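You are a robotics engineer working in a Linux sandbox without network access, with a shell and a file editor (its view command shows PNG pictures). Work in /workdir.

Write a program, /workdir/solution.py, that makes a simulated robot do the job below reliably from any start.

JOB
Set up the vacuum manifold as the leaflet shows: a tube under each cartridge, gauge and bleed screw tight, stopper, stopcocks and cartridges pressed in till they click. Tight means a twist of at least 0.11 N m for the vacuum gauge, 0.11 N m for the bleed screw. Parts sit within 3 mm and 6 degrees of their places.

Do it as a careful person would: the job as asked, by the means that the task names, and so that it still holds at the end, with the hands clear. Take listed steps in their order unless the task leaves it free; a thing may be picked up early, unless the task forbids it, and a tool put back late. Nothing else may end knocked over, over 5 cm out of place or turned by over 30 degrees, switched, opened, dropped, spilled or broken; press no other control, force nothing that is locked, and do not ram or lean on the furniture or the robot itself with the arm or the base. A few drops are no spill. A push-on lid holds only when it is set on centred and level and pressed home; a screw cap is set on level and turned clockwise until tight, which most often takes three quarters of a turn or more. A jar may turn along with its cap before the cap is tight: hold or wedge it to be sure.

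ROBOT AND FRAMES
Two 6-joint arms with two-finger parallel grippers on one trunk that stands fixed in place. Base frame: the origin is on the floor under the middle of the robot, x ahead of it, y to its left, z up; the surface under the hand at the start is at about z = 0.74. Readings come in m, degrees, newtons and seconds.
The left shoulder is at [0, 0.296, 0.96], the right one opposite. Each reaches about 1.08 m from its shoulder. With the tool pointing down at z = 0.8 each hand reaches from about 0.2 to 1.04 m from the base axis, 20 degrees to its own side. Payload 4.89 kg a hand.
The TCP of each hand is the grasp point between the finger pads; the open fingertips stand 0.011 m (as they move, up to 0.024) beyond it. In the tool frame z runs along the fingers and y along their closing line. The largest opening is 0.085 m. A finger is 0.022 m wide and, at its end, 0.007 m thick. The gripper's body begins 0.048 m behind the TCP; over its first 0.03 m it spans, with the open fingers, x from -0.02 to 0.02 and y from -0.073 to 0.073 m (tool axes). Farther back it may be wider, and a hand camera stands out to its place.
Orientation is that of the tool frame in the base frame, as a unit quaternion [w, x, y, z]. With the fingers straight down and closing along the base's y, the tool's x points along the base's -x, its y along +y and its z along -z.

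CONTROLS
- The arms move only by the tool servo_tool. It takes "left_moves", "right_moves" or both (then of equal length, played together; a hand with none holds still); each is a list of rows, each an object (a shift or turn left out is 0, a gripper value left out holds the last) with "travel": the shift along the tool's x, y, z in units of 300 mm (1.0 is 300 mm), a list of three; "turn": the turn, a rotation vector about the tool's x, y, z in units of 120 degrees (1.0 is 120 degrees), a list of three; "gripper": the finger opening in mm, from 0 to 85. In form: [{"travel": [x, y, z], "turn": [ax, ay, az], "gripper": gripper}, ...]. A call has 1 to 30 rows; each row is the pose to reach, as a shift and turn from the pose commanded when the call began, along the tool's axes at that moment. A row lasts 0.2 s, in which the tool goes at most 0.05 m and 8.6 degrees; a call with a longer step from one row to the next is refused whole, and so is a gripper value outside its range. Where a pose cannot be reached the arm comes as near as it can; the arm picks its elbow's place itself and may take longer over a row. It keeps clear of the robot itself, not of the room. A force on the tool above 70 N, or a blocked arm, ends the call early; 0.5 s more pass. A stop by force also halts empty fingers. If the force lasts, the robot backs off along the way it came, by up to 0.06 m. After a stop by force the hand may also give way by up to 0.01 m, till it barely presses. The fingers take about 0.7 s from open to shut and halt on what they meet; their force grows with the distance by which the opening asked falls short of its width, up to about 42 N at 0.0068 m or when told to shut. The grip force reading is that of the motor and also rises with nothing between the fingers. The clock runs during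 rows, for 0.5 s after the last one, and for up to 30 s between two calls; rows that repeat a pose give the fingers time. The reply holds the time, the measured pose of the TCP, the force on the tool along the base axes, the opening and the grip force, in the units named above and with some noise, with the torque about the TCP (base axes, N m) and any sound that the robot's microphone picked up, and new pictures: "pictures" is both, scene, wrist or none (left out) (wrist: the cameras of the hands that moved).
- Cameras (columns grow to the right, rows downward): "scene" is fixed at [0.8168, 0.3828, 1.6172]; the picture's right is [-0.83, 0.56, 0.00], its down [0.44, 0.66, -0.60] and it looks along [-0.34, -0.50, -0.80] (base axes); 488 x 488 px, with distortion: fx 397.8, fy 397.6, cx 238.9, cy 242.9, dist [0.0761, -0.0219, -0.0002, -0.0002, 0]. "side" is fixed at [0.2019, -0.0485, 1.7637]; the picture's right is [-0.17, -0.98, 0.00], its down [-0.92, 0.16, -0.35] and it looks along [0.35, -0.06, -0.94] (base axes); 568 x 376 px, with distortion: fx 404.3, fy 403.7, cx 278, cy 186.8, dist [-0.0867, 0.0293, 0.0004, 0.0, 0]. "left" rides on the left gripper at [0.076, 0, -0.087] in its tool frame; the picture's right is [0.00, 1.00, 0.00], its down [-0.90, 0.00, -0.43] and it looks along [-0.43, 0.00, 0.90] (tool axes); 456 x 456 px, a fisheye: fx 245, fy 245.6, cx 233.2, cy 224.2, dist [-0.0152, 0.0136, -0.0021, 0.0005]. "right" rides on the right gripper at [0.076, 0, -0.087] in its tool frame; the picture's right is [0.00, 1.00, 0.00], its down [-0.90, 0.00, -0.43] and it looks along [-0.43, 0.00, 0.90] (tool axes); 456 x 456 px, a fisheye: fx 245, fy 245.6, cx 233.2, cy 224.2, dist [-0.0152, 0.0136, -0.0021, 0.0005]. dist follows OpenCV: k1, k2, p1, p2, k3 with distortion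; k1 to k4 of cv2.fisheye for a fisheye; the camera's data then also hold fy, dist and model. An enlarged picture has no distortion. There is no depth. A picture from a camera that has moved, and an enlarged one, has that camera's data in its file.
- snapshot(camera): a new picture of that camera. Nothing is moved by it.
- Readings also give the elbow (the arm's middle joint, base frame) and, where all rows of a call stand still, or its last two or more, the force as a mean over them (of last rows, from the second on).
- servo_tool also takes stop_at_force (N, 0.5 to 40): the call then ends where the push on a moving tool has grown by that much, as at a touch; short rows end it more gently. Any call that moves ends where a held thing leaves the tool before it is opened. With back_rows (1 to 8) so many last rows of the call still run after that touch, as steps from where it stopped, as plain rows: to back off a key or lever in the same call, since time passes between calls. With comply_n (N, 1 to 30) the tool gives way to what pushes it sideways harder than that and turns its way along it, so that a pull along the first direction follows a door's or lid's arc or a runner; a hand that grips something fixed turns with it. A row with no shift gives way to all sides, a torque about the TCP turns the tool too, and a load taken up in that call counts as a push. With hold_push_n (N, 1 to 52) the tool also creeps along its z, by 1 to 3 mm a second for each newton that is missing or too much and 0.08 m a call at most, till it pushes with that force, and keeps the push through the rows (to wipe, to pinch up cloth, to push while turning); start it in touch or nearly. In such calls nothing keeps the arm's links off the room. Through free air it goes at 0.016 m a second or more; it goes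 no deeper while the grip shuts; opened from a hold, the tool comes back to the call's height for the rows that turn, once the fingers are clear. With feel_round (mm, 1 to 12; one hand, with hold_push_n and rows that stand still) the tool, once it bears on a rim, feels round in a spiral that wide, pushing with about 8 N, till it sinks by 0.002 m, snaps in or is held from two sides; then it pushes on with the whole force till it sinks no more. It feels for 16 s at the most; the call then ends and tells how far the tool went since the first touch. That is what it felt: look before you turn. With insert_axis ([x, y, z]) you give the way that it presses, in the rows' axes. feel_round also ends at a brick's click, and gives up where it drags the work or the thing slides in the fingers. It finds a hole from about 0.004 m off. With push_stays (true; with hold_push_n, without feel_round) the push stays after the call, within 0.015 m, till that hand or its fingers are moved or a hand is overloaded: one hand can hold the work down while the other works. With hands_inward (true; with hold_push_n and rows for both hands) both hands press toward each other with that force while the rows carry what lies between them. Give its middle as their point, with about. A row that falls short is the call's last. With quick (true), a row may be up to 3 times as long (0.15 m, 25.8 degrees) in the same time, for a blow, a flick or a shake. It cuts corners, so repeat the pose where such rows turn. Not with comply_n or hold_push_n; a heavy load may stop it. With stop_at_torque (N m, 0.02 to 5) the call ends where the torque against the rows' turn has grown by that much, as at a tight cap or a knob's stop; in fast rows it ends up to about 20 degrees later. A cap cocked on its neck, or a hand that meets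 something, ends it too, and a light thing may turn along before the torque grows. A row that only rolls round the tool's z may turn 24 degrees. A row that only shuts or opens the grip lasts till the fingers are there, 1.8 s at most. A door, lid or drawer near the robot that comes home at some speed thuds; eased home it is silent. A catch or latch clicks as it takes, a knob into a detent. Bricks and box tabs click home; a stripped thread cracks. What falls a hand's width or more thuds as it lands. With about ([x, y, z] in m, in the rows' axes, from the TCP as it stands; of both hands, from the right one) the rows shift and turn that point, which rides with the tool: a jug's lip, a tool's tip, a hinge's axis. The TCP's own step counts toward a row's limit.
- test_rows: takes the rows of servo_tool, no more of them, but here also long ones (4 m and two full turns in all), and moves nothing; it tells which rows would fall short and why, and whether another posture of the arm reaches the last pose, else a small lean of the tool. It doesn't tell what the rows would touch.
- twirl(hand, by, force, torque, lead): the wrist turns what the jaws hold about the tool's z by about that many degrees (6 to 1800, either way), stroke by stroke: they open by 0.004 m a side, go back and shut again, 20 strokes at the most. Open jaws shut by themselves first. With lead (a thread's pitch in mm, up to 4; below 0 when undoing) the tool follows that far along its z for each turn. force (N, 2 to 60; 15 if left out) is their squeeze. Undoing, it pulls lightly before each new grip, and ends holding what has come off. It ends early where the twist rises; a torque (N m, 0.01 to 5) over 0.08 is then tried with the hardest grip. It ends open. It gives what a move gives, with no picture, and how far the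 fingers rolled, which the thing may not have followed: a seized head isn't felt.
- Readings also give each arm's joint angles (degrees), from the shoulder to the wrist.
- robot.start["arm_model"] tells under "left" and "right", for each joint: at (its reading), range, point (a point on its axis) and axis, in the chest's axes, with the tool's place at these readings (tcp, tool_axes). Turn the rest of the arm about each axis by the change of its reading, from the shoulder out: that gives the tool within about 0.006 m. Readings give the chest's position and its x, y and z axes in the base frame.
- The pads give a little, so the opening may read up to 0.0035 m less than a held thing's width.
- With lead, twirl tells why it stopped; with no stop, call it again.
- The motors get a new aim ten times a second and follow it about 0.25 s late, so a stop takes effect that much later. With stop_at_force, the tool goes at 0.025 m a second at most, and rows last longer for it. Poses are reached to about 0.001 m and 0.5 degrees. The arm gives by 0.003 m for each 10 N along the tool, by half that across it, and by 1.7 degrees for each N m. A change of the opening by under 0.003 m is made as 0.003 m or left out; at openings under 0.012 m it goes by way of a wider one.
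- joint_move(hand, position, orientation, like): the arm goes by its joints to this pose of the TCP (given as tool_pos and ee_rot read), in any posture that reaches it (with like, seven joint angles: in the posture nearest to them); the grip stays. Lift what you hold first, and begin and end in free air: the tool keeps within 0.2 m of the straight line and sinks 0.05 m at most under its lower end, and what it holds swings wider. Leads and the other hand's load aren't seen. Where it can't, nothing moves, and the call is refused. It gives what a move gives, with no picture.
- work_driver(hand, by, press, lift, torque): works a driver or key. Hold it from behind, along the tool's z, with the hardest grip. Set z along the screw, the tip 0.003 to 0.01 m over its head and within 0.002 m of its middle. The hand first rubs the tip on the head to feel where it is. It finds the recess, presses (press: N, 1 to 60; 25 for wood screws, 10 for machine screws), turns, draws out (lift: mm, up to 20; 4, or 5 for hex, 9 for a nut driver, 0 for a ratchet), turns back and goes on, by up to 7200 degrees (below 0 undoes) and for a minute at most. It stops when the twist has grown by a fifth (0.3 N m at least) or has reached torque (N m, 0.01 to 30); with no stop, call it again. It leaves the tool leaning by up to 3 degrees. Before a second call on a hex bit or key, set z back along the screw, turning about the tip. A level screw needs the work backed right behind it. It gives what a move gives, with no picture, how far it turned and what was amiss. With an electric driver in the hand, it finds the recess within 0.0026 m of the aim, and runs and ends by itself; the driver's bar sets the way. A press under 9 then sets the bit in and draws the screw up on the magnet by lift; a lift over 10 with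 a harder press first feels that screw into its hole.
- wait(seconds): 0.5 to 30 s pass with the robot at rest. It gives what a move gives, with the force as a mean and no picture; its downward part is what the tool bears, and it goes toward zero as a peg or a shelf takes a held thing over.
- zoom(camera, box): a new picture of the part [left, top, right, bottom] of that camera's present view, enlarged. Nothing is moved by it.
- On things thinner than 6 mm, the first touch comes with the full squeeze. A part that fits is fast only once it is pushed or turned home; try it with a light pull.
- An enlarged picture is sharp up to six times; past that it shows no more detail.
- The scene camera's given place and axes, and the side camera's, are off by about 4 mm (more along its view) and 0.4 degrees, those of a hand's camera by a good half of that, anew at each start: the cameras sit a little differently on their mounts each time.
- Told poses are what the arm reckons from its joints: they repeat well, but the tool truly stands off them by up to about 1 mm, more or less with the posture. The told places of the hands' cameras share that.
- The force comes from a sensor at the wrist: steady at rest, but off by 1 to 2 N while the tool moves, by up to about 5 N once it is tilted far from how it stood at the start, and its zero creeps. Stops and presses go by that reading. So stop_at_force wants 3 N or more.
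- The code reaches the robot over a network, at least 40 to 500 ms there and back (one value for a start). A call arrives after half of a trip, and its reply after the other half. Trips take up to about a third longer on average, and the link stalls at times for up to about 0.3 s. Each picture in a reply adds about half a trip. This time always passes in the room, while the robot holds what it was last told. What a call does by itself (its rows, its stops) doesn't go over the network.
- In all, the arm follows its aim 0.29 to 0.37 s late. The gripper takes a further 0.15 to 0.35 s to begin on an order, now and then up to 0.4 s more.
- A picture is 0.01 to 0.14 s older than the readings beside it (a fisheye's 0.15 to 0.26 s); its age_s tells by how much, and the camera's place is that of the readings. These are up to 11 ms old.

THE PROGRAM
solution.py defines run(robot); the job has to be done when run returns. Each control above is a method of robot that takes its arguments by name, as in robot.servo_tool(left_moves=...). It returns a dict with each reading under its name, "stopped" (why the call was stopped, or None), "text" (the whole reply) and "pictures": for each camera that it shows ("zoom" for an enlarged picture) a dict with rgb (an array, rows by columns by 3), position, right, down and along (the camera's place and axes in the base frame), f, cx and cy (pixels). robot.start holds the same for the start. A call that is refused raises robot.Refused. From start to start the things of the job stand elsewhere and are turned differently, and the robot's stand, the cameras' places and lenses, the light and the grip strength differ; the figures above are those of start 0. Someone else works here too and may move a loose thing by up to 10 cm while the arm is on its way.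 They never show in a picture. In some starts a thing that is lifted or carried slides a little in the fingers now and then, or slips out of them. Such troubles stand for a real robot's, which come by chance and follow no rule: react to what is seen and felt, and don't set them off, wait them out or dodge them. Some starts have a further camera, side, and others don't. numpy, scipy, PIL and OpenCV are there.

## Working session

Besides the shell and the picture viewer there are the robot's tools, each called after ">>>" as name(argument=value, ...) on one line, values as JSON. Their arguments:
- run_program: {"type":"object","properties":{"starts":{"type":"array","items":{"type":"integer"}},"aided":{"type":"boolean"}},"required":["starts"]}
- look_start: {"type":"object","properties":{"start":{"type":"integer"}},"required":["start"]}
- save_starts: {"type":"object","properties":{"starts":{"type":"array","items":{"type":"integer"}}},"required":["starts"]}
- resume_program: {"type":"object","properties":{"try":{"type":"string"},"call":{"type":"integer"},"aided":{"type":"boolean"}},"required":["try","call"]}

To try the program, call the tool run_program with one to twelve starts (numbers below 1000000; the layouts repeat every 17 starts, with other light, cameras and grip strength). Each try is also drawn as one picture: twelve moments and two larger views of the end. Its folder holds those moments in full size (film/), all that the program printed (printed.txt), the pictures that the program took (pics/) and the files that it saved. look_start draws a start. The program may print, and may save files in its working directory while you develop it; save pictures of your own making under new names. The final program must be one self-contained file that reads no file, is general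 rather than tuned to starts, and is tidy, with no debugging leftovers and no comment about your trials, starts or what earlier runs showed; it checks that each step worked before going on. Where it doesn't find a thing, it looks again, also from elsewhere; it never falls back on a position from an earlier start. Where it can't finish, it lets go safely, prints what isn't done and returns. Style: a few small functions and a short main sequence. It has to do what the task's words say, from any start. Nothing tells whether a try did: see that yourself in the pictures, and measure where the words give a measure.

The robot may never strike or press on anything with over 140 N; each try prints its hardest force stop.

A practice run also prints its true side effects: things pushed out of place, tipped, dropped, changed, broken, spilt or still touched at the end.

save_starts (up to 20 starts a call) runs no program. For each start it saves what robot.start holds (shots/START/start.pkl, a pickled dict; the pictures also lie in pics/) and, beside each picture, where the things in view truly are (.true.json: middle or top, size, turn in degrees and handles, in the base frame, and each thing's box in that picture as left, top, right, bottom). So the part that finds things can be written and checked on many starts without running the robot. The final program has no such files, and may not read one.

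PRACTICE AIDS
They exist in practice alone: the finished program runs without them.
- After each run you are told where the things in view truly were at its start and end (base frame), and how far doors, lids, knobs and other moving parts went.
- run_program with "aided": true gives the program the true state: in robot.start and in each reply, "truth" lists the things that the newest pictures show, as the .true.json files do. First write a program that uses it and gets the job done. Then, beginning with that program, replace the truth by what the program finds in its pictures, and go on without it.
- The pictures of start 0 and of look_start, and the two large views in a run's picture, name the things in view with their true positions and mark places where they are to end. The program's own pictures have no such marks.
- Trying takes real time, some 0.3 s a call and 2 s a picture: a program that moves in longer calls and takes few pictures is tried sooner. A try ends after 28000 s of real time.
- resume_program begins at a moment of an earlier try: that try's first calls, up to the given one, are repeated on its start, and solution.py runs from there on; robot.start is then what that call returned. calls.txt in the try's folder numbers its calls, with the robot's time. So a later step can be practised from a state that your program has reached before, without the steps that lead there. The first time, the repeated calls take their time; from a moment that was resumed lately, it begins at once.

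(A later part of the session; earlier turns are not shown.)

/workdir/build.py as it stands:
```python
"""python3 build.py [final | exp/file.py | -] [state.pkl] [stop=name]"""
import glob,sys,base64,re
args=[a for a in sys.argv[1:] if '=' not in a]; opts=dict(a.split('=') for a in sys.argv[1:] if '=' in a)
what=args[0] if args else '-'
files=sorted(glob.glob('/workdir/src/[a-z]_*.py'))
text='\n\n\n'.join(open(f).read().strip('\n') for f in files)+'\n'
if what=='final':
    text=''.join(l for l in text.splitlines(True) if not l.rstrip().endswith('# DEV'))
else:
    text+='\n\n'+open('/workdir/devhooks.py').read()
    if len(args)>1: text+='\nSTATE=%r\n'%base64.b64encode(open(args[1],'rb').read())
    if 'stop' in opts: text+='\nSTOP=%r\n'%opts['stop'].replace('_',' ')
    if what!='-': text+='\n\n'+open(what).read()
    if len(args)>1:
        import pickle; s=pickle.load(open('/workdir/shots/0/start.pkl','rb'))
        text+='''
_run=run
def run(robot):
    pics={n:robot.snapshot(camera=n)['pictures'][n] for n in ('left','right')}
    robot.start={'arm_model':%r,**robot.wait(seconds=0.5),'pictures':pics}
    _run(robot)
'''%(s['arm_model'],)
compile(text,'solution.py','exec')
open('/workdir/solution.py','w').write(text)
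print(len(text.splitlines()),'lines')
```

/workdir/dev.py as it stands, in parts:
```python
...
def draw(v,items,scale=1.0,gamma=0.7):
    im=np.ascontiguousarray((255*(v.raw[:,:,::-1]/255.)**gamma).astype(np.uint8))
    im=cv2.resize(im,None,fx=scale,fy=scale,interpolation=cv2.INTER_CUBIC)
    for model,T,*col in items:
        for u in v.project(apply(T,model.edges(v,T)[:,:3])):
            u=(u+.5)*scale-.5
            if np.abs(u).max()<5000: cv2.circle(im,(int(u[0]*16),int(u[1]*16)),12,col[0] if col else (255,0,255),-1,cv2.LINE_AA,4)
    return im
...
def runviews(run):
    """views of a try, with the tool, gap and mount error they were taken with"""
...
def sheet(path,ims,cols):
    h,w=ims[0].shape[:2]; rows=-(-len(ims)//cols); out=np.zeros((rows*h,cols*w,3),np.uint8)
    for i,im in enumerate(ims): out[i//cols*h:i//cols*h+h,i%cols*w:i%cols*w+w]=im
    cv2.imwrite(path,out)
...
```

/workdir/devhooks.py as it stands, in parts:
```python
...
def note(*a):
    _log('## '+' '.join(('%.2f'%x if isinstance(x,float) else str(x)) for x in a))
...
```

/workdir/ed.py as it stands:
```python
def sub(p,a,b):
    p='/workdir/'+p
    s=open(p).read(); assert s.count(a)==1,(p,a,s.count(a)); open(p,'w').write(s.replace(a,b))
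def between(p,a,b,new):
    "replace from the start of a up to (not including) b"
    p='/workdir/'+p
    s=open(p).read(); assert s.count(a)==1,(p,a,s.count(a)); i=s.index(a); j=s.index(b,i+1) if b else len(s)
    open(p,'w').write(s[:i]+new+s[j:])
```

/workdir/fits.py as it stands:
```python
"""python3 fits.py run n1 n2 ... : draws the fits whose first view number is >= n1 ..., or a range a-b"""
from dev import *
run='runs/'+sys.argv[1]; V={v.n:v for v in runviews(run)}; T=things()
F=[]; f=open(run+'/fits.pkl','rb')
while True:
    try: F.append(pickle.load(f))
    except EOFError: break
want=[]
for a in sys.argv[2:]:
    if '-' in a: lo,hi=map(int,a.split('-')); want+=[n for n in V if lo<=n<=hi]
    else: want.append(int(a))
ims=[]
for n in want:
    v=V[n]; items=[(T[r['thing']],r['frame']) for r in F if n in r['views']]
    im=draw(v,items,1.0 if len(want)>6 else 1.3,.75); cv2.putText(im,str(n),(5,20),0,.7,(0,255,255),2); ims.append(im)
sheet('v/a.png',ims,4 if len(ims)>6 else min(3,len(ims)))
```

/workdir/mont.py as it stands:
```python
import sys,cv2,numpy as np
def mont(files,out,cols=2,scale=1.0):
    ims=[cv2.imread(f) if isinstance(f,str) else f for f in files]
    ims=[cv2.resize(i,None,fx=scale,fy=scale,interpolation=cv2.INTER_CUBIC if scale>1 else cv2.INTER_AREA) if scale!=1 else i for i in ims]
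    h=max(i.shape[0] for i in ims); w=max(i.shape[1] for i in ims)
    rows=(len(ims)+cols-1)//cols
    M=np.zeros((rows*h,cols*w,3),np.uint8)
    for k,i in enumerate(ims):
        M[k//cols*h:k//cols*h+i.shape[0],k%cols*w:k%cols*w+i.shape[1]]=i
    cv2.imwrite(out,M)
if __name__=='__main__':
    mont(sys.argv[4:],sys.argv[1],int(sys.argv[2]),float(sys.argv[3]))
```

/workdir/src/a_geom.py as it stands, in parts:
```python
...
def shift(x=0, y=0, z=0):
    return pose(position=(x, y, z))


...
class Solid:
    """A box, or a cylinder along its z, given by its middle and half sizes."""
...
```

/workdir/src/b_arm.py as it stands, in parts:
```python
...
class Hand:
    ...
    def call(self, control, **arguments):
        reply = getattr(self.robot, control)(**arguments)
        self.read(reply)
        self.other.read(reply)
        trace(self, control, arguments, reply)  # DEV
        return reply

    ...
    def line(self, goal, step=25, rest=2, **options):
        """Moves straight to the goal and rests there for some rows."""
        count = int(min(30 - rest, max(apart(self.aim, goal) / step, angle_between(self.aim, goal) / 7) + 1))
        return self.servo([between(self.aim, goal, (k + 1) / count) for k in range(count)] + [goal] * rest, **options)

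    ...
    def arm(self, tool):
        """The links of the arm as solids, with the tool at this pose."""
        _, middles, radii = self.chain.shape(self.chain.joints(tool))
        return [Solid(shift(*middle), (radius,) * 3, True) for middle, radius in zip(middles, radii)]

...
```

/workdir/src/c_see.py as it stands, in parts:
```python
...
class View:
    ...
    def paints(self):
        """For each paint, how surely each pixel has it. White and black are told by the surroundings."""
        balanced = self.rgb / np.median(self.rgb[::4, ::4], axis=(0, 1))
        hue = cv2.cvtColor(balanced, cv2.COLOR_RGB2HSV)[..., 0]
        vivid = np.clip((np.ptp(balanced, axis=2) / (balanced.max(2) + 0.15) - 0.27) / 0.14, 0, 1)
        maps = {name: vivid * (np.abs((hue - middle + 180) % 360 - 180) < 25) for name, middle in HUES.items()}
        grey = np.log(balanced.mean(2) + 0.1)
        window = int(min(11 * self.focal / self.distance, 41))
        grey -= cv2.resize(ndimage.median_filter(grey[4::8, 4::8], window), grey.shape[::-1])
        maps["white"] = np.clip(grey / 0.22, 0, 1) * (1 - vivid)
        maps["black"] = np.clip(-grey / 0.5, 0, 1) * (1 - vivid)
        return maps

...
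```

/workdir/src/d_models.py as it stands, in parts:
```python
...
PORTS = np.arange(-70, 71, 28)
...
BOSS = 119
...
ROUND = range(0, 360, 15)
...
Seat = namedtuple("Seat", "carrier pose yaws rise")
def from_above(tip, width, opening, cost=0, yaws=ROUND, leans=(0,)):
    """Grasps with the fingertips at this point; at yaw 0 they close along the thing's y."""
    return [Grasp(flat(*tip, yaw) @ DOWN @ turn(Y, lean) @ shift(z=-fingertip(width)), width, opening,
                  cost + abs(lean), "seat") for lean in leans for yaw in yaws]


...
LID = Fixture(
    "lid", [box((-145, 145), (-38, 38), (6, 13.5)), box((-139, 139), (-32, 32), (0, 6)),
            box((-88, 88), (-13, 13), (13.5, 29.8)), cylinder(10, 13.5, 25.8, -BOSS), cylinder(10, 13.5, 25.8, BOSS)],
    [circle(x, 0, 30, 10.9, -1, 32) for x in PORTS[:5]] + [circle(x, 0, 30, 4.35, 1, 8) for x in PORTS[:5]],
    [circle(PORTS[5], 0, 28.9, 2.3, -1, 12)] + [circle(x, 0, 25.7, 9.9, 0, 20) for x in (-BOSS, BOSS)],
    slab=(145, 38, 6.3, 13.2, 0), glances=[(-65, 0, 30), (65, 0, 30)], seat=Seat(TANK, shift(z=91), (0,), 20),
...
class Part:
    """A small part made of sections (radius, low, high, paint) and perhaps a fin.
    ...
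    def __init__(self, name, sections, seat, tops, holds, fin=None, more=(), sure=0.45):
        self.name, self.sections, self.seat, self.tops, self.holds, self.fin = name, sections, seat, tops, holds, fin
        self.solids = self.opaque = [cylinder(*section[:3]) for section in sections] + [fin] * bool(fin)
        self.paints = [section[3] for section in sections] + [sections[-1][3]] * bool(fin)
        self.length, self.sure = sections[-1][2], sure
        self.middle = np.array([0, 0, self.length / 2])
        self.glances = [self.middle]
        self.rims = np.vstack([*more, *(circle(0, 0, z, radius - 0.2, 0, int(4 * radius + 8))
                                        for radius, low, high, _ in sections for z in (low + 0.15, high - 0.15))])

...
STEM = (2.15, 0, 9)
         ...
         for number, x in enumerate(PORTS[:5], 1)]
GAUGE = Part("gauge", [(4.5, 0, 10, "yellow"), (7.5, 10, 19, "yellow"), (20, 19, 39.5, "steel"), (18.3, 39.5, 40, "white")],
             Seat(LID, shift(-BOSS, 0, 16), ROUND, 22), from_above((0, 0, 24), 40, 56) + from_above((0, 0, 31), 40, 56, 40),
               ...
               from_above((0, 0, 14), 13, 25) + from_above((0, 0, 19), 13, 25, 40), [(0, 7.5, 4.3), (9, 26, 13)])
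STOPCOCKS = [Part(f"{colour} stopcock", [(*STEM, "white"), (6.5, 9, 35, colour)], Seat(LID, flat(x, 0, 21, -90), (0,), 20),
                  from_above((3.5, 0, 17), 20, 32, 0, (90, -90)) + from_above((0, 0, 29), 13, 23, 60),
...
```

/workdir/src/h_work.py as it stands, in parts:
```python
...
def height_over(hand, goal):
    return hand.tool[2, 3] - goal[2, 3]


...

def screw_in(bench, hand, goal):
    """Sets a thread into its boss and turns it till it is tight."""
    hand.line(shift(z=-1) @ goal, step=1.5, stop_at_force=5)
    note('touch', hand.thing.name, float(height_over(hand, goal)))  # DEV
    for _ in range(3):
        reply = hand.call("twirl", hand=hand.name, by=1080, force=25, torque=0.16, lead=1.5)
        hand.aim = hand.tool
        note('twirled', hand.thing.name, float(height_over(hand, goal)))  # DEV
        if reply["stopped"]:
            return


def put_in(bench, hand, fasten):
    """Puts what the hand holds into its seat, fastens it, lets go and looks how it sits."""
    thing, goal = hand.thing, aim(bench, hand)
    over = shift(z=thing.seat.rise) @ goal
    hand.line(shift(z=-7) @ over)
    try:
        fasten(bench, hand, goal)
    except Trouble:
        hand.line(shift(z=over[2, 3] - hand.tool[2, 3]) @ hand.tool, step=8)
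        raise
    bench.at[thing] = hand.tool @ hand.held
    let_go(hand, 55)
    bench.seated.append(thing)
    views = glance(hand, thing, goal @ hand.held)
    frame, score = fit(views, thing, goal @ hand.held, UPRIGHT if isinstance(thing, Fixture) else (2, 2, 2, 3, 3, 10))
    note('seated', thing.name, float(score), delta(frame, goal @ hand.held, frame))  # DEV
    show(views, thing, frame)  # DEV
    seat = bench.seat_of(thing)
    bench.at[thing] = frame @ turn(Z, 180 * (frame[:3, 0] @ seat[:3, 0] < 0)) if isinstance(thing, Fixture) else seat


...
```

```bash
cd /workdir && ./lg 014_start3 "===== rack" 34 170; echo ...; ./lg 014_start3 "plan gauge right pass w 15 room 44.61" 32 300; echo; ./lg 014_start15 "===== rack" 36 330
```

```text
## ===== rack call 10 t 15.50
## plan rack left seat w 6 room 49.57 (811.9 82.4 817.2 -177.6 180.0)
11 20.9s r n16 -> (400.1 -340.2 1101.2 179.8 179.7) gap 85.3 F[0.2 0.1 0.4] 
12 25.4s l n18 -> (811.8 82.0 861.2 -177.7 179.8) gap 36.4 F[0.2 0.3 0. ] 
## measure rack [(0.83)] (816.4 -20.4 739.9 92.6 0.0) was (816.1 -18.5 740.0 92.4 0.0)
## plan rack left seat w 6 room 49.32 (811.8 80.5 817.1 -177.4 180.0)
15 27.3s l n3 -> (811.1 80.4 861.4 -177.3 179.8) gap 26.5 F[0.2 0.2 0. ] 
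16 29.7s l n8 saf=8 -> (811.5 80.0 825.1 -177.3 179.9) gap 26.5 F[0. 0.3 0.8] 
17 31.7s l n6 saf=6 -> (811.8 80.9 816.7 -177.3 179.8) gap 26.5 F[ 0.3 -0.3 0.6] 
18 33.7s l n2 -> (811.8 80.8 816.8 -177.3 179.9) gap 6.0 F[-0.2 -0.4 0.7] 
19 35.1s l n3 -> (812.2 80.1 830.4 -177.1 179.6) gap 6.0 F[ 0.1 -0.7 -1.9] 
20 36.9s l n5 -> (812.0 80.7 875.5 -177.1 179.7) gap 6.0 F[ 0.4 -0.4 -2.2] 
21 39.1s l n7 -> (706.1 69.8 940.7 -178.1 179.8) gap 6.0 F[ 0.3 0.5 -1.9] 
## carrier tank 0.52 (707.5 -32.1 740.3 -88.8 0.0) d[-0.1 -1.7 0.3 | -0.0 0.0 -0.6]
24 41.0s l n3 -> (705.2 69.1 926.2 -178.6 179.6) gap 6.0 F[-0.1 -0.2 -1.1] 
## held rack 0.82 d[-0.3 -0.5 0.3 | 0.2 -0.0 0.4]
27 43.0s l n3 -> (705.7 70.5 918.9 -179.1 179.7) gap 6.0 F[ 0.2 -0.2 -1.3] 
28 45.0s l n18 saf=6 -> (705.9 69.7 900.7 -179.3 177.2) gap 6.0 F[ 0.5 -0.7 0.3] STOP 7 force |
## set in rack 74.84
29 47.0s l n6 -> (705.8 69.4 925.3 -179.2 178.0) gap 6.0 F[ 0. -0.2 -2.3] 
## TROUBLE the rack caught on its way in
30 48.4s l n3 -> (705.7 69.7 940.0 -178.9 179.7) gap 6.0 F[ 0.3 -0.1 -1.7] 
## carrier tank 0.58 (707.4 -31.7 740.2 -88.7 0.0) d[-0.4 -0.2 -0.0 | -0.0 0.0 0.0]
33 50.5s l n3 -> (705.3 70.2 925.3 -178.9 179.8) gap 6.0 F[ 0.3 0.2 -1.2] 
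## held rack 0.81 d[0.2 -0.1 -0.3 | -0.0 0.4 0.1]
36 52.5s l n3 -> (705.6 70.2 918.7 -178.9 179.8) gap 6.0 F[ 0.2 -0.3 -1.3] 
37 56.6s l n17 saf=6 -> (705.6 70.4 834.1 -178.9 179.5) gap 6.0 F[ 1.2 -2.7 -0.6] 
38 59.2s l n10 saf=5 -> (705.2 70.6 825.8 -178.5 179.6) gap 6.0 F[ 0.2 -0.4 -1.5] STOP 9 force |
## set in rack -0.32
39 60.9s l n2 -> (705.2 70.4 825.7 -178.5 179.6) gap 26.0 F[ 0.2 -0.1 0.2] 
40 63.1s l n7 -> (704.8 70.7 880.4 -178.5 179.6) gap 26.0 F[-0.1 -0.1 -0.2] 
## seated rack 0.78 d[0.3 -1.1 -0.5 | -0.0 0.0 0.6]
## ===== tube 1 call 42 t 63.10
## plan tube 1 left seat w 16 room 17.94 (804.8 187.9 823.2 -173.2 180.0)
...
## plan gauge right pass w 15 room 44.61 (517.5 -179.2 769.6 126.0 179.6)
256 609.9s r n4 -> (517.9 -179.7 814.4 125.9 179.7) gap 24.7 F[0.1 0.4 0.7] 
257 612.3s r n8 saf=8 -> (517.0 -179.2 776.9 125.9 179.5) gap 24.7 F[-0.1 -0.1 0.7] 
258 614.3s r n6 saf=6 -> (517.9 -179.1 769.8 125.9 179.7) gap 24.7 F[-0.3 0. 0.4] 
259 616.2s r n2 -> (517.8 -179.2 768.9 125.9 179.4) gap 15.1 F[-0.2 -0.1 0.2] 
260 617.6s r n3 -> (517.9 -179.2 783.3 125.9 179.5) gap 15.1 F[ 0.1 0.2 -0.8] 
261 619.4s r n5 -> (517.4 -179.2 828.1 125.9 179.4) gap 15.1 F[-0.3 0.2 -0.6] 
## held gauge 0.62 d[1.2 -0.1 -0.1 | -0.0 0.1 -0.0]
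263 622.6s r n10 -> (537.8 -57.9 838.4 90.2 134.9) gap 15.1 F[-0.4 1. 0.6] 
## held gauge 0.66 d[1.5 0.2 0.9 | -0.1 -0.2 -0.0]
265 627.4s l n18 -> (537.8 9.7 892.4 -68.6 134.6) gap 66.3 F[0.2 1.1 1.5] 
267 629.2s l n4 -> (508.4 15.0 907.7 -68.6 134.6) gap 66.3 F[0.1 0.9 1. ] 
## offered gauge 0.63 d[-1.8 0.3 -1.3 | -0.1 1.4 0.0]
269 631.1s l n4 -> (537.5 9.8 891.0 -68.3 133.4) gap 56.4 F[-0.6 1.1 1. ] 
270 633.5s l n8 saf=8 -> (537.5 -18.2 865.1 -68.3 133.5) gap 56.4 F[-0.2 1.2 1.7] 
271 635.4s l n6 saf=6 -> (536.8 -23.2 860.0 -68.3 133.4) gap 56.4 F[0.2 1.1 1.5] 
272 637.2s l n2 -> (537.0 -23.1 860.0 -68.3 133.5) gap 40.0 F[0.4 1.7 1.4] 
273 638.8s r n2 -> (537.8 -58.0 838.4 90.2 134.9) gap 25.2 F[-0.6 0.6 1.4] 
274 640.7s r n6 -> (537.6 -89.1 869.3 90.2 134.9) gap 25.2 F[-0.4 1.4 0.9] 
275 644.8s r n16 -> (400.2 -339.7 1100.1 179.8 179.7) gap 25.2 F[-0.2 -0.1 0.3] 
276 648.6s l n14 -> (703.5 87.4 915.8 -87.9 179.8) gap 40.0 F[ 0. 0.2 -0.1] 
## carrier lid 0.90 (708.8 -32.3 831.0 -88.0 0.0) d[0.1 0.7 -0.3 | -0.0 -0.0 -0.0]
## held gauge 0.70 d[-0.1 -0.1 0.4 | -0.2 -1.2 0.0]
280 650.9s l n3 -> (704.5 87.0 908.5 -87.9 178.9) gap 40.0 F[ 0. -0.5 -0.6] 
281 654.2s l n13 saf=5 -> (704.4 87.3 894.3 -87.9 178.9) gap 40.0 F[0.2 0.1 1.2] STOP 13 force |
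## touch gauge 1.11
282 714.0s l twirl hand=left by=1080 force=25 torque=0.16 lead=1.5 -> (704.0 86.8 892.5 11.7 178.9) gap 58.5 F[0. 0. 0.1] fingers rolled: 980.0 | strokes: 6
## twirled gauge -0.69
283 739.0s l twirl hand=left by=1080 force=25 torque=0.16 lead=1.5 -> (704.7 86.6 892.6 97.4 179.3) gap 58.8 F[0.1 0.3 0. ] the twist at the wrist rose to the torque asked for fingers rolled: 83.0 | strokes: 3 | stopped: the twist at the wrist rose to the torque asked for
## twirled gauge -0.59
284 740.7s l n2 -> (704.7 86.6 892.6 97.4 179.3) gap 55.6 F[0. 0.1 0. ] 
285 742.9s l n7 -> (705.0 87.4 947.7 97.4 179.3) gap 55.6 F[ 0. -0.1 -0.2] 

## ===== rack call 15 t 27.20
## plan rack left seat w 6 room 37.59 (917.9 65.9 816.4 1.1 165.0)
16 32.8s l n21 -> (920.7 157.7 947.9 142.5 171.3) gap 36.0 F[0.6 0.2 0.5] 
17 37.8s l n21 -> (906.1 65.3 859.3 1.2 164.9) gap 36.0 F[0.8 0.2 0.4] 
## measure rack [(0.84)] (926.3 -36.9 740.4 91.0 0.0) was (926.1 -35.0 740.0 91.1 0.0)
## plan rack left seat w 6 room 38.00 (918.3 64.0 816.8 1.0 165.0)
20 39.6s l n3 -> (906.6 63.7 860.4 1.2 164.9) gap 26.0 F[1.1 0. 0.2] 
21 42.0s l n8 saf=8 -> (916.1 63.9 825.0 1.2 164.9) gap 26.0 F[ 0.7 -0.1 0.5] 
22 44.1s l n7 saf=6 -> (918.7 63.6 816.9 1.2 164.9) gap 26.0 F[ 1. -0.3 0.6] 
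23 45.9s l n2 -> (918.7 63.6 817.0 0.8 164.8) gap 6.0 F[ 0.8 -0.4 0.8] 
24 47.3s l n3 -> (918.2 63.9 830.4 0.6 165.1) gap 6.0 F[ 1. -0.2 -2.1] 
25 49.2s l n6 -> (906.4 63.4 874.1 0.7 165.1) gap 6.0 F[ 1.2 0.1 -1.4] 
26 51.8s l n11 -> (705.0 80.9 942.6 1.3 164.6) gap 0.0 F[ 1. -0.1 0.1] STOP 9 (left hand): the held thing left the tool; STOP 9 (left hand): the held thing left the tool; 
## TROUBLE the left arm was stopped on its way
## TROUBLE the rack slipped from the fingers
27 54.2s l n8 -> (653.0 -54.3 1099.5 30.0 175.7) gap 84.8 F[0.3 0.1 0. ] 
## sight rack 0.42 (648.7 139.3 738.9 104.3 0.0)
29 56.3s l n4 -> (623.9 -28.3 1048.1 30.0 175.7) gap 84.8 F[ 0.2 -0.2 0.5] 
## sight rack 0.38 (650.0 140.5 736.9 104.0 0.0)
31 62.1s l n22 -> (400.2 340.2 1099.8 179.9 179.9) gap 84.8 F[0.3 0. 0.1] 
32 65.5s r n13 -> (753.9 -193.2 1048.4 180.0 176.1) gap 85.3 F[-0.5 0.3 -0.4] 
## sight rack 0.28 (809.6 23.2 738.8 90.7 0.0)
34 69.3s r n13 -> (400.1 -340.2 1099.1 180.0 180.0) gap 85.3 F[ 0. 0.4 -0.3] 
35 72.5s l n12 -> (753.9 196.7 1047.4 179.9 176.0) gap 84.8 F[ 0. -0.1 -0.5] 
## sight rack 0.40 (647.7 147.4 738.9 104.4 0.0)
37 76.0s l n11 -> (901.5 99.7 1039.9 -120.4 165.8) gap 84.8 F[0.6 0.7 0.4] 
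## sight rack 0.28 (786.5 -36.9 741.6 86.1 0.0)
39 80.6s l n17 -> (400.0 340.0 1100.3 -179.9 179.6) gap 84.8 F[0.4 0.1 0.1] 
40 85.0s r n18 -> (899.9 -253.3 1048.7 60.1 175.6) gap 85.3 F[-0.5 -0.3 -0.5] 
## sight rack 0.23 (849.1 -370.3 736.7 -0.1 0.0)
42 89.9s r n18 -> (400.5 -340.5 1099.8 180.0 179.8) gap 85.3 F[-0.3 -0.1 0.1] 
43 94.3s l n18 -> (899.9 257.5 1047.5 -59.9 176.0) gap 84.8 F[0.3 0.4 0.2] 
## sight rack 0.42 (658.7 147.0 740.4 103.7 0.0)
45 99.2s l n18 -> (400.5 339.7 1099.9 179.9 179.8) gap 84.8 F[0.4 0. 0.3] 
46 102.2s r n11 -> (754.3 -392.9 1048.2 179.9 176.1) gap 85.3 F[-1. 0.5 -0.2] 
## sight rack 0.24 (825.7 -385.4 737.4 180.0 0.0)
```

```bash
cd /workdir && ./lg 014_start3 "plan bleed screw right seat w 27 room 41.82" 24 170; Z=1 ./lg 014_start3 "plan bleed screw right pass w 9 room 50.39" 8 60 | grep zoom;  Z=1 ./lg 014_start3 "plan gauge right pass w 15 room 46.38" 30 60 | grep zoom
```

```text
## plan bleed screw right seat w 27 room 41.82 (524.3 -183.6 785.0 135.0 178.5)
306 783.1s r n4 -> (525.0 -183.9 829.7 135.1 178.4) gap 42.4 F[0.4 0.2 1. ] 
307 785.5s r n8 saf=8 -> (524.2 -183.6 793.2 135.2 178.4) gap 42.4 F[0.5 0. 0.7] 
308 787.8s r n7 saf=6 -> (524.1 -183.7 785.2 135.1 178.3) gap 42.4 F[ 0.4 -0.1 1.3] 
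309 789.6s r n2 -> (524.0 -183.6 785.2 135.1 178.3) gap 26.0 F[ 0.2 -0.4 1.3] 
310 791.0s r n3 -> (524.1 -183.7 798.7 135.1 178.3) gap 26.0 F[ 0.2 0.1 -0.8] 
311 792.5s r n5 -> (524.5 -184.0 844.2 135.1 178.3) gap 0.0 F[ 0.3 -0.1 0.2] STOP 5 (right hand): the held thing left the tool; STOP 5 (right hand): the held thing left t
## TROUBLE the bleed screw slipped from the fingers
312 794.3s r n5 -> (559.1 -244.8 928.4 120.3 175.9) gap 85.3 F[0.2 0.3 0.3] 
## plan bleed screw right pass w 9 room 50.39 (430.7 -171.9 768.7 109.6 179.8)
314 801.4s r n7 -> (431.0 -172.2 814.1 109.5 179.8) gap 29.6 F[0.6 0. 0.6] 
316 803.3s r n4 -> (459.3 -162.0 828.6 109.6 179.8) gap 29.6 F[-0.1 0. 0.7] 
## measure bleed screw [(0.6), (0.6)] (429.3 -168.4 756.3 -73.6 90.3) was (429.8 -169.5 755.5 112.7 89.8)
## plan bleed screw right pass w 9 room 51.03 (430.1 -170.7 769.6 109.3 179.7)
318 805.5s r n4 -> (429.9 -170.7 814.7 109.6 179.7) gap 19.5 F[ 0.2 -0.2 0.5] 
319 807.9s r n8 saf=8 -> (429.7 -170.3 777.4 109.6 179.7) gap 19.5 F[0.3 0.1 0.5] 
320 809.8s r n6 saf=6 -> (430.6 -170.6 769.9 109.1 179.7) gap 19.5 F[0.1 0.6 0.5] 
321 811.4s r n2 -> (430.7 -170.4 769.2 109.1 179.7) gap 16.1 F[ 0.2 -0.2 1.1] 
322 812.7s r n2 -> (430.7 -170.4 769.2 109.1 179.7) gap 19.2 F[ 0.2 -0.1 0.8] 
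323 814.4s r n4 -> (430.1 -170.7 814.6 109.1 179.7) gap 19.2 F[ 0.2 -0.4 0.2] 
## TROUBLE the fingers did not close on the bleed screw
## plan bleed screw right pass w 9 room 51.03 (430.1 -170.7 769.6 109.3 179.7)
324 816.4s r n3 -> (430.1 -170.7 814.6 109.1 179.7) gap 29.1 F[ 0. -0.1 -0.2] 
326 818.2s r n4 -> (458.4 -160.3 829.7 109.1 179.7) gap 29.1 F[-0.2 -0.1 0.2] 
315 zoom r f=857
317 zoom r f=914
253 zoom r f=770
255 zoom r f=820
262 zoom r f=544
264 zoom r f=536
266 zoom l f=867
268 zoom l f=919
```

```bash
cd /workdir && python3 fits.py 014_start3 315 317 253 262 266 268; python3 - <<'EOF'
import cv2,glob
a=cv2.imread('/workdir/v/a.png'); cv2.imwrite('/workdir/v/a.png',cv2.resize(a,None,fx=.75,fy=.75,interpolation=cv2.INTER_AREA))
from dev import *
V=runviews('runs/014_start15'); V={v.n:v for v in V}
sheet('v/b.png',[draw(V[n],[],1.2) for n in (28,30,33)],3)
EOF
```

```text
(no output)
```

View /workdir/v/a.png

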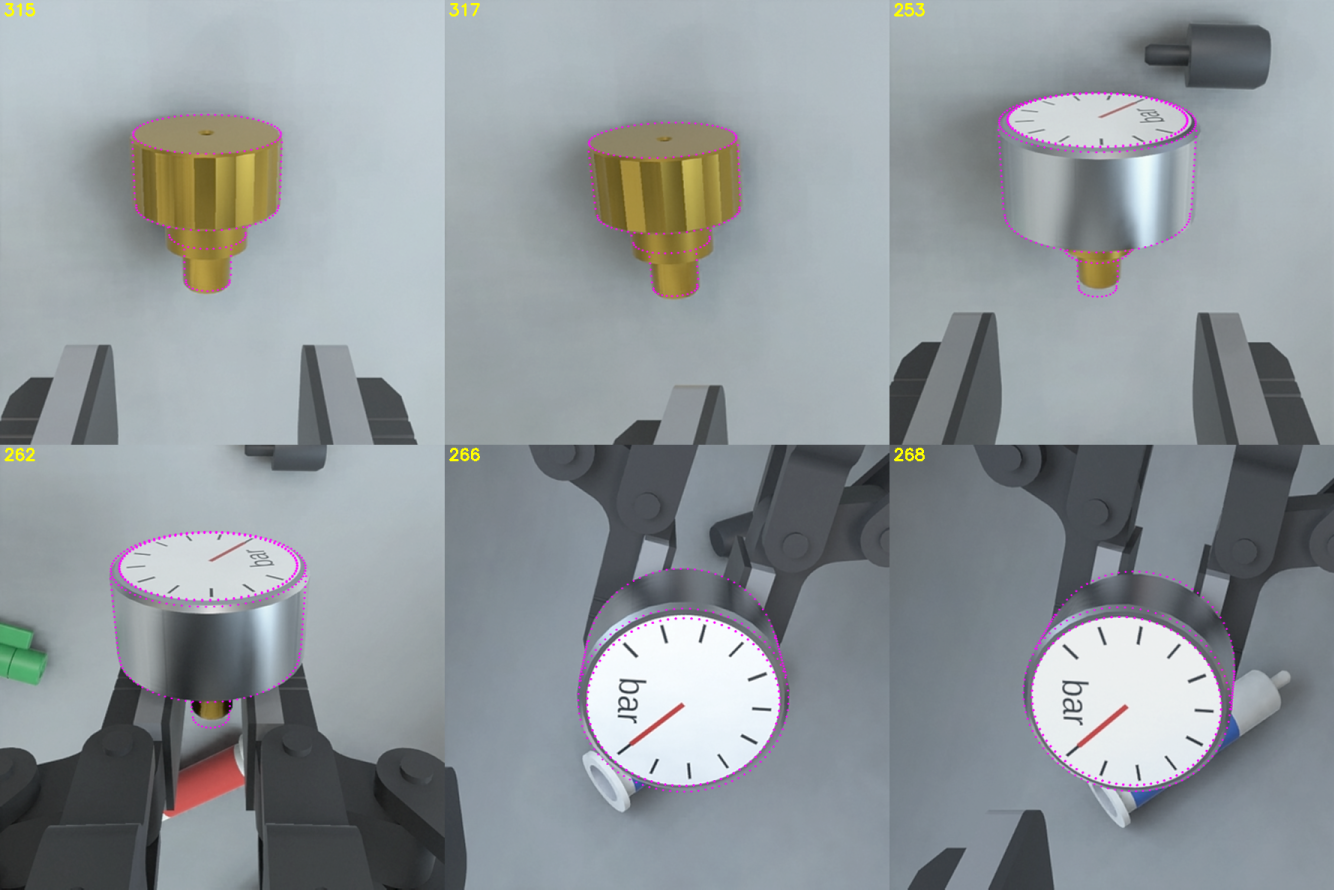

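View /workdir/v/b.png

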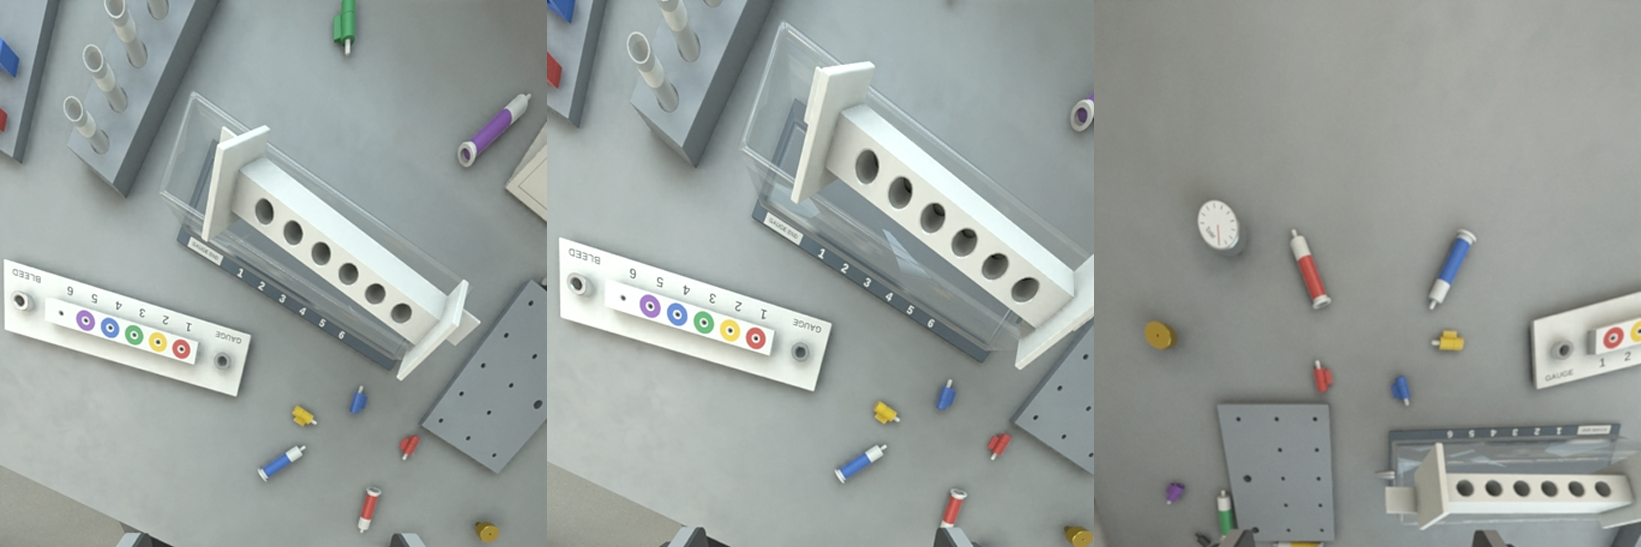

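```bash
cd /workdir
cat > /tmp/p.py <<'EOF'
import sys; sys.path.insert(0,'/workdir')
from ed import *
between('src/d_models.py','GAUGE = Part(','STOPCOCKS = ','''THREAD = [(4.5, 0, 9, "yellow"), (8, 9, 17, "yellow")]
LEANS = (0, 15, -15, 30, -30)
GAUGE = Part("gauge", [*THREAD, (20.1, 17, 35, "steel"), (18.3, 35, 36.2, "white")],
             Seat(LID, shift(-BOSS, 0, 17), ROUND, 22),
             from_above((0, 0, 22), 40, 56, leans=LEANS) + from_above((0, 0, 28), 40, 56, 40), [(9, 16.3, 16), (17, 36, 40)])
BLEED = Part("bleed screw", [*THREAD, (14.1, 17, 31, "yellow")], Seat(LID, shift(BOSS, 0, 17), ROUND, 22),
             from_above((0, 0, 19), 27.5, 43, leans=LEANS) + from_above((0, 0, 24), 27.5, 43, 40), [(9, 16.3, 16), (17, 31, 27.5)])
STOPPER = Part("stopper", [(*STEM, "black"), (6.5, 9, 25, "black")], Seat(LID, shift(PORTS[5], 0, 21), ROUND, 20),
               from_above((0, 0, 13), 13, 25) + from_above((0, 0, 18), 13, 25, 40), [(0, 7.5, 4.3), (9, 25, 13)])
''')
sub('src/d_models.py','for z in (low + 0.15, high - 0.15))])','for z in (high - 0.15, low + 0.15)[:1 + (high - low > 1.5)])])')
sub('src/c_see.py','np.clip(-grey / 0.5, 0, 1)','np.clip((-grey - 0.2) / 0.45, 0, 1)')
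sub('src/b_arm.py','''        return [Solid(shift(*middle), (radius,) * 3, True) for middle, radius in zip(middles, radii)]''','''        return [Solid(shift(*middle), (radius + 15,) * 3, True) for middle, radius in zip(middles, radii)]''')
between('src/h_work.py','def screw_in','def put_in','''def screw_in(bench, hand, goal):
    """Sets a thread into its boss and turns it till it is tight."""
    hand.line(shift(z=-1) @ goal, step=1.5, stop_at_force=5)
    note('touch', hand.thing.name, float(height_over(hand, goal)))  # DEV
    for _ in range(3):
        reply = hand.call("twirl", hand=hand.name, by=1440, force=25, torque=0.16, lead=1.5)
        hand.aim = hand.tool
        note('twirled', hand.thing.name, float(height_over(hand, goal)))  # DEV
        if reply["stopped"]:
            return


''')
EOF
python3 /tmp/p.py; python3 build.py - runs/014_start0/state_stopper.pkl stop=green_stopcock
```

```text
1500 lines
```

>>> resume_program(try="014_start0", call=252)

```text
start 0: the program ran to its end; ended at 777 s after 78 calls; force stops 0; side effects: spe stopper is still touched; picture: runs/018_start0/film.png
truly, at the start (base frame, m): manifold tank middle [0.616, -0.025, 0.788], turned -92.0 degrees; collection rack middle [0.723, -0.024, 0.778], turned -91.0 degrees; manifold lid middle [0.498, -0.024, 0.755], turned -87.0 degrees; collection tube middle [0.484, 0.203, 0.781], turned -93.0 degrees; collection tube middle [0.522, 0.201, 0.781], turned -93.0 degrees; collection tube middle [0.56, 0.198, 0.781], turned -93.0 degrees; collection tube middle [0.598, 0.196, 0.781], turned -93.0 degrees; collection tube middle [0.636, 0.194, 0.781], turned -93.0 degrees; red stopcock middle [0.752, -0.328, 0.745], turned -109.0 degrees; red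 cartridge middle [0.448, -0.382, 0.749], turned -104.0 degrees; yellow stopcock middle [0.408, -0.158, 0.745], turned 19.0 degrees; yellow cartridge middle [0.814, -0.105, 0.749], turned -107.0 degrees; green stopcock middle [0.742, -0.437, 0.745], turned 43.0 degrees; green cartridge middle [0.532, -0.228, 0.749], turned -171.0 degrees; blue stopcock middle [0.576, -0.449, 0.745], turned 83.0 degrees; blue cartridge middle [0.727, -0.219, 0.749], turned 52.0 degrees
truly, at the end (base frame, m): manifold tank middle [0.616, -0.025, 0.788], turned -92.0 degrees; collection rack middle [0.617, -0.015, 0.787], turned -92.0 degrees; manifold lid middle [0.617, -0.014, 0.846], turned -91.0 degrees; red stopcock middle [0.752, -0.328, 0.745], turned -109.0 degrees; red cartridge middle [0.448, -0.382, 0.749], turned -104.0 degrees; yellow stopcock middle [0.408, -0.158, 0.745], turned 19.0 degrees; yellow cartridge middle [0.814, -0.105, 0.749], turned -107.0 degrees; green stopcock middle [0.742, -0.437, 0.745], turned 43.0 degrees; green cartridge middle [0.532, -0.228, 0.749], turned -171.0 degrees; blue stopcock middle [0.576, -0.449, 0.745], turned 83.0 degrees; blue cartridge middle [0.727, -0.219, 0.749], turned 52.0 degrees; purple stopcock middle [0.684, -0.214, 0.745], turned 180.0 degrees; purple cartridge middle [0.564, -0.4, 0.749], turned 146.0 degrees; port stopper middle [0.401, 0.339, 1.089], turned 89.0 degrees; vacuum gauge middle [0.619, 0.105, 0.866], turned -10.0 degrees; bleed screw middle [0.614, -0.133, 0.864], turned 161.0 degrees
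stopper: the stopper did not click
stopper: the stopper did not click
stopper: the stopper did not click
stopper: the stopper did not click
stopper: the stopper did not click
stopper: the stopper did not click
Stopped: the stopper could not be put in
Not done: stopper, red stopcock, yellow stopcock, green stopcock, blue stopcock, purple stopcock, red cartridge, yellow cartridge, green cartridge, blue cartridge, purple cartridge
```

```bash
cd /workdir && ./lg 018_start0 "" 52 420
```

```text
## ===== stopper call 255 t 0.00
## plan stopper right pass w 4.30 room 11.89 (498.1 -337.8 765.1 98.8 175.6)
256 660.1s r n9 -> (498.5 -334.7 810.5 99.2 175.3) gap 24.4 F[ 0.1 -0.1 0. ] 
258 661.7s r n4 -> (527.8 -329.3 825.3 99.2 175.3) gap 24.4 F[-1.1 -0.2 -0.6] 
## measure stopper [(0.62), (0.62)] (497.1 -334.4 747.6 -79.7 93.0) was (497.8 -335.6 747.7 -80.5 94.4)
## plan stopper right pass w 4.30 room 11.66 (497.6 -336.9 766.4 100.4 177.0)
260 663.8s r n4 -> (498.1 -334.5 812.1 100.2 176.9) gap 14.3 F[-0.4 -0.3 0.2] 
261 666.0s r n8 saf=8 -> (498.0 -336.6 774.2 100.2 176.9) gap 14.3 F[-0.2 0.3 0.6] 
262 667.9s r n6 saf=6 -> (497.9 -337.7 766.1 100.2 176.9) gap 14.3 F[-0.5 -0.2 0.7] 
263 669.5s r n2 -> (498.1 -337.5 766.1 100.2 176.9) gap 4.5 F[-0.5 -0.3 -0.1] 
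264 670.8s r n3 -> (497.9 -337.3 780.6 100.2 176.9) gap 4.5 F[-0.5 0. -0.2] 
265 672.5s r n5 -> (497.7 -334.9 825.3 100.2 176.9) gap 4.5 F[-0.5 -0.5 -0.2] 
## held stopper 0.65 d[0.2 0.2 -0.1 | -0.4 0.0 0.0]
267 675.1s r n9 -> (445.1 -64.7 841.5 90.5 135.1) gap 4.5 F[-1. -1.3 0.6] 
## held stopper 0.67 d[0.0 -0.0 0.1 | 0.1 0.3 -0.0]
269 678.8s l n14 -> (495.0 154.6 968.6 78.8 154.8) gap 34.7 F[0.8 0.3 1.2] 
270 682.1s l n13 -> (444.8 9.1 890.1 0.2 135.3) gap 34.7 F[0.3 0.4 2.7] 
272 683.7s l n4 -> (444.7 -2.2 922.0 0.3 135.3) gap 34.7 F[0.8 0.3 1.9] 
## offered stopper 0.73 d[1.7 0.1 -2.8 | 0.8 -1.8 0.1]
274 685.3s l n4 -> (446.1 6.1 889.4 -0.4 136.8) gap 24.9 F[0.7 0.2 2.4] 
275 687.5s l n8 saf=8 -> (445.2 -18.7 862.3 -0.4 136.8) gap 24.9 F[0.6 0.1 2.7] 
276 689.6s l n7 saf=6 -> (445.5 -24.4 855.7 -0.4 136.8) gap 24.9 F[ 0. -0.1 1.9] 
277 691.1s l n2 -> (445.6 -24.4 855.7 -0.4 136.8) gap 12.9 F[0.6 0.2 2.6] 
278 692.5s r n2 -> (445.1 -64.8 841.5 90.5 135.1) gap 14.0 F[-1.5 -1.5 1.4] 
279 694.4s r n6 -> (444.7 -96.2 872.6 90.5 135.1) gap 14.0 F[-0.8 -1.1 0.8] 
280 698.4s r n16 -> (399.7 -340.4 1099.7 179.9 179.9) gap 14.0 F[-0.4 0. 0.4] 
281 703.8s l n21 -> (544.6 -54.3 927.2 134.6 157.6) gap 12.9 F[0.7 0.5 1.2] 
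282 708.7s l n21 -> (615.0 -84.0 909.1 -91.6 179.8) gap 12.9 F[ 0.6 -0.7 1. ] 
## carrier lid 0.79 (616.3 -14.6 830.5 -91.6 0.0) d[1.0 -0.7 -0.3 | -0.0 0.0 -0.1]
## held stopper 0.53 d[0.3 -0.0 0.1 | 0.0 -0.6 -0.0]
## slid 4 0.68 d[6.2 0.1 -6.6 | 0.1 4.2 0.0]
286 710.4s l n3 -> (614.5 -92.9 907.6 -91.7 175.7) gap 12.9 F[ 1. 0.3 -0.2] 
287 713.3s l n12 saf=5 -> (614.4 -92.6 895.8 -91.7 175.7) gap 12.9 F[ 1.2 -0.7 1.1] STOP 12 force |
## touch stopper 1.05
288 716.4s l n12 hold_push_n=32 -> (614.5 -92.2 892.4 -91.7 176.0) gap 12.9 F[-2.5 0.2 30.2] 
## pressed stopper -2.35 False
289 718.1s l n5 -> (615.0 -91.3 899.5 -91.7 175.7) gap 12.9 F[ 0.9 0. -0.1] 
## TROUBLE the stopper did not click
290 719.4s l n3 -> (613.6 -93.0 914.7 -91.7 175.7) gap 12.9 F[ 0.3 -0.1 0. ] 
## carrier lid 0.79 (616.3 -14.5 830.3 -91.5 0.0) d[-0.1 0.0 -0.2 | 0.0 0.0 0.1]
## held stopper 0.61 d[0.6 0.1 0.4 | 0.2 -0.5 0.0]
## slid 0 0.75 d[1.8 0.1 2.6 | 0.3 3.2 0.0]
294 721.1s l n3 -> (613.9 -95.1 904.9 -91.6 172.8) gap 12.9 F[ 0.7 -0.4 0.5] 
295 724.2s l n12 saf=5 -> (614.4 -95.2 892.5 -91.6 172.9) gap 12.9 F[0.1 0.3 2.8] 
## touch stopper 0.72
296 727.3s l n12 hold_push_n=32 -> (614.4 -94.9 888.5 -91.6 172.9) gap 12.9 F[-4.5 -0.3 30.1] 
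## pressed stopper -3.28 False
297 728.9s l n5 -> (613.9 -92.8 895.5 -91.6 172.7) gap 12.9 F[ 0.9 -0.1 0.7] 
## TROUBLE the stopper did not click
298 730.2s l n3 -> (614.1 -95.6 912.6 -91.6 172.7) gap 12.9 F[ 1.3 -0.3 0.4] 
## carrier lid 0.74 (616.6 -14.5 830.7 -91.5 0.0) d[0.0 0.3 0.4 | 0.0 0.0 0.1]
## held stopper 0.57 d[1.1 -0.1 0.6 | -0.0 -0.7 -0.0]
```

```bash
cd /workdir && python3 fits.py 018_start0 257 268 271 273 285 293; python3 - <<'EOF'
import cv2,glob
a=cv2.imread('/workdir/v/a.png'); cv2.imwrite('/workdir/v/a.png',cv2.resize(a,None,fx=.75,fy=.75,interpolation=cv2.INTER_AREA))
EOF
```

```text
(no output)
```

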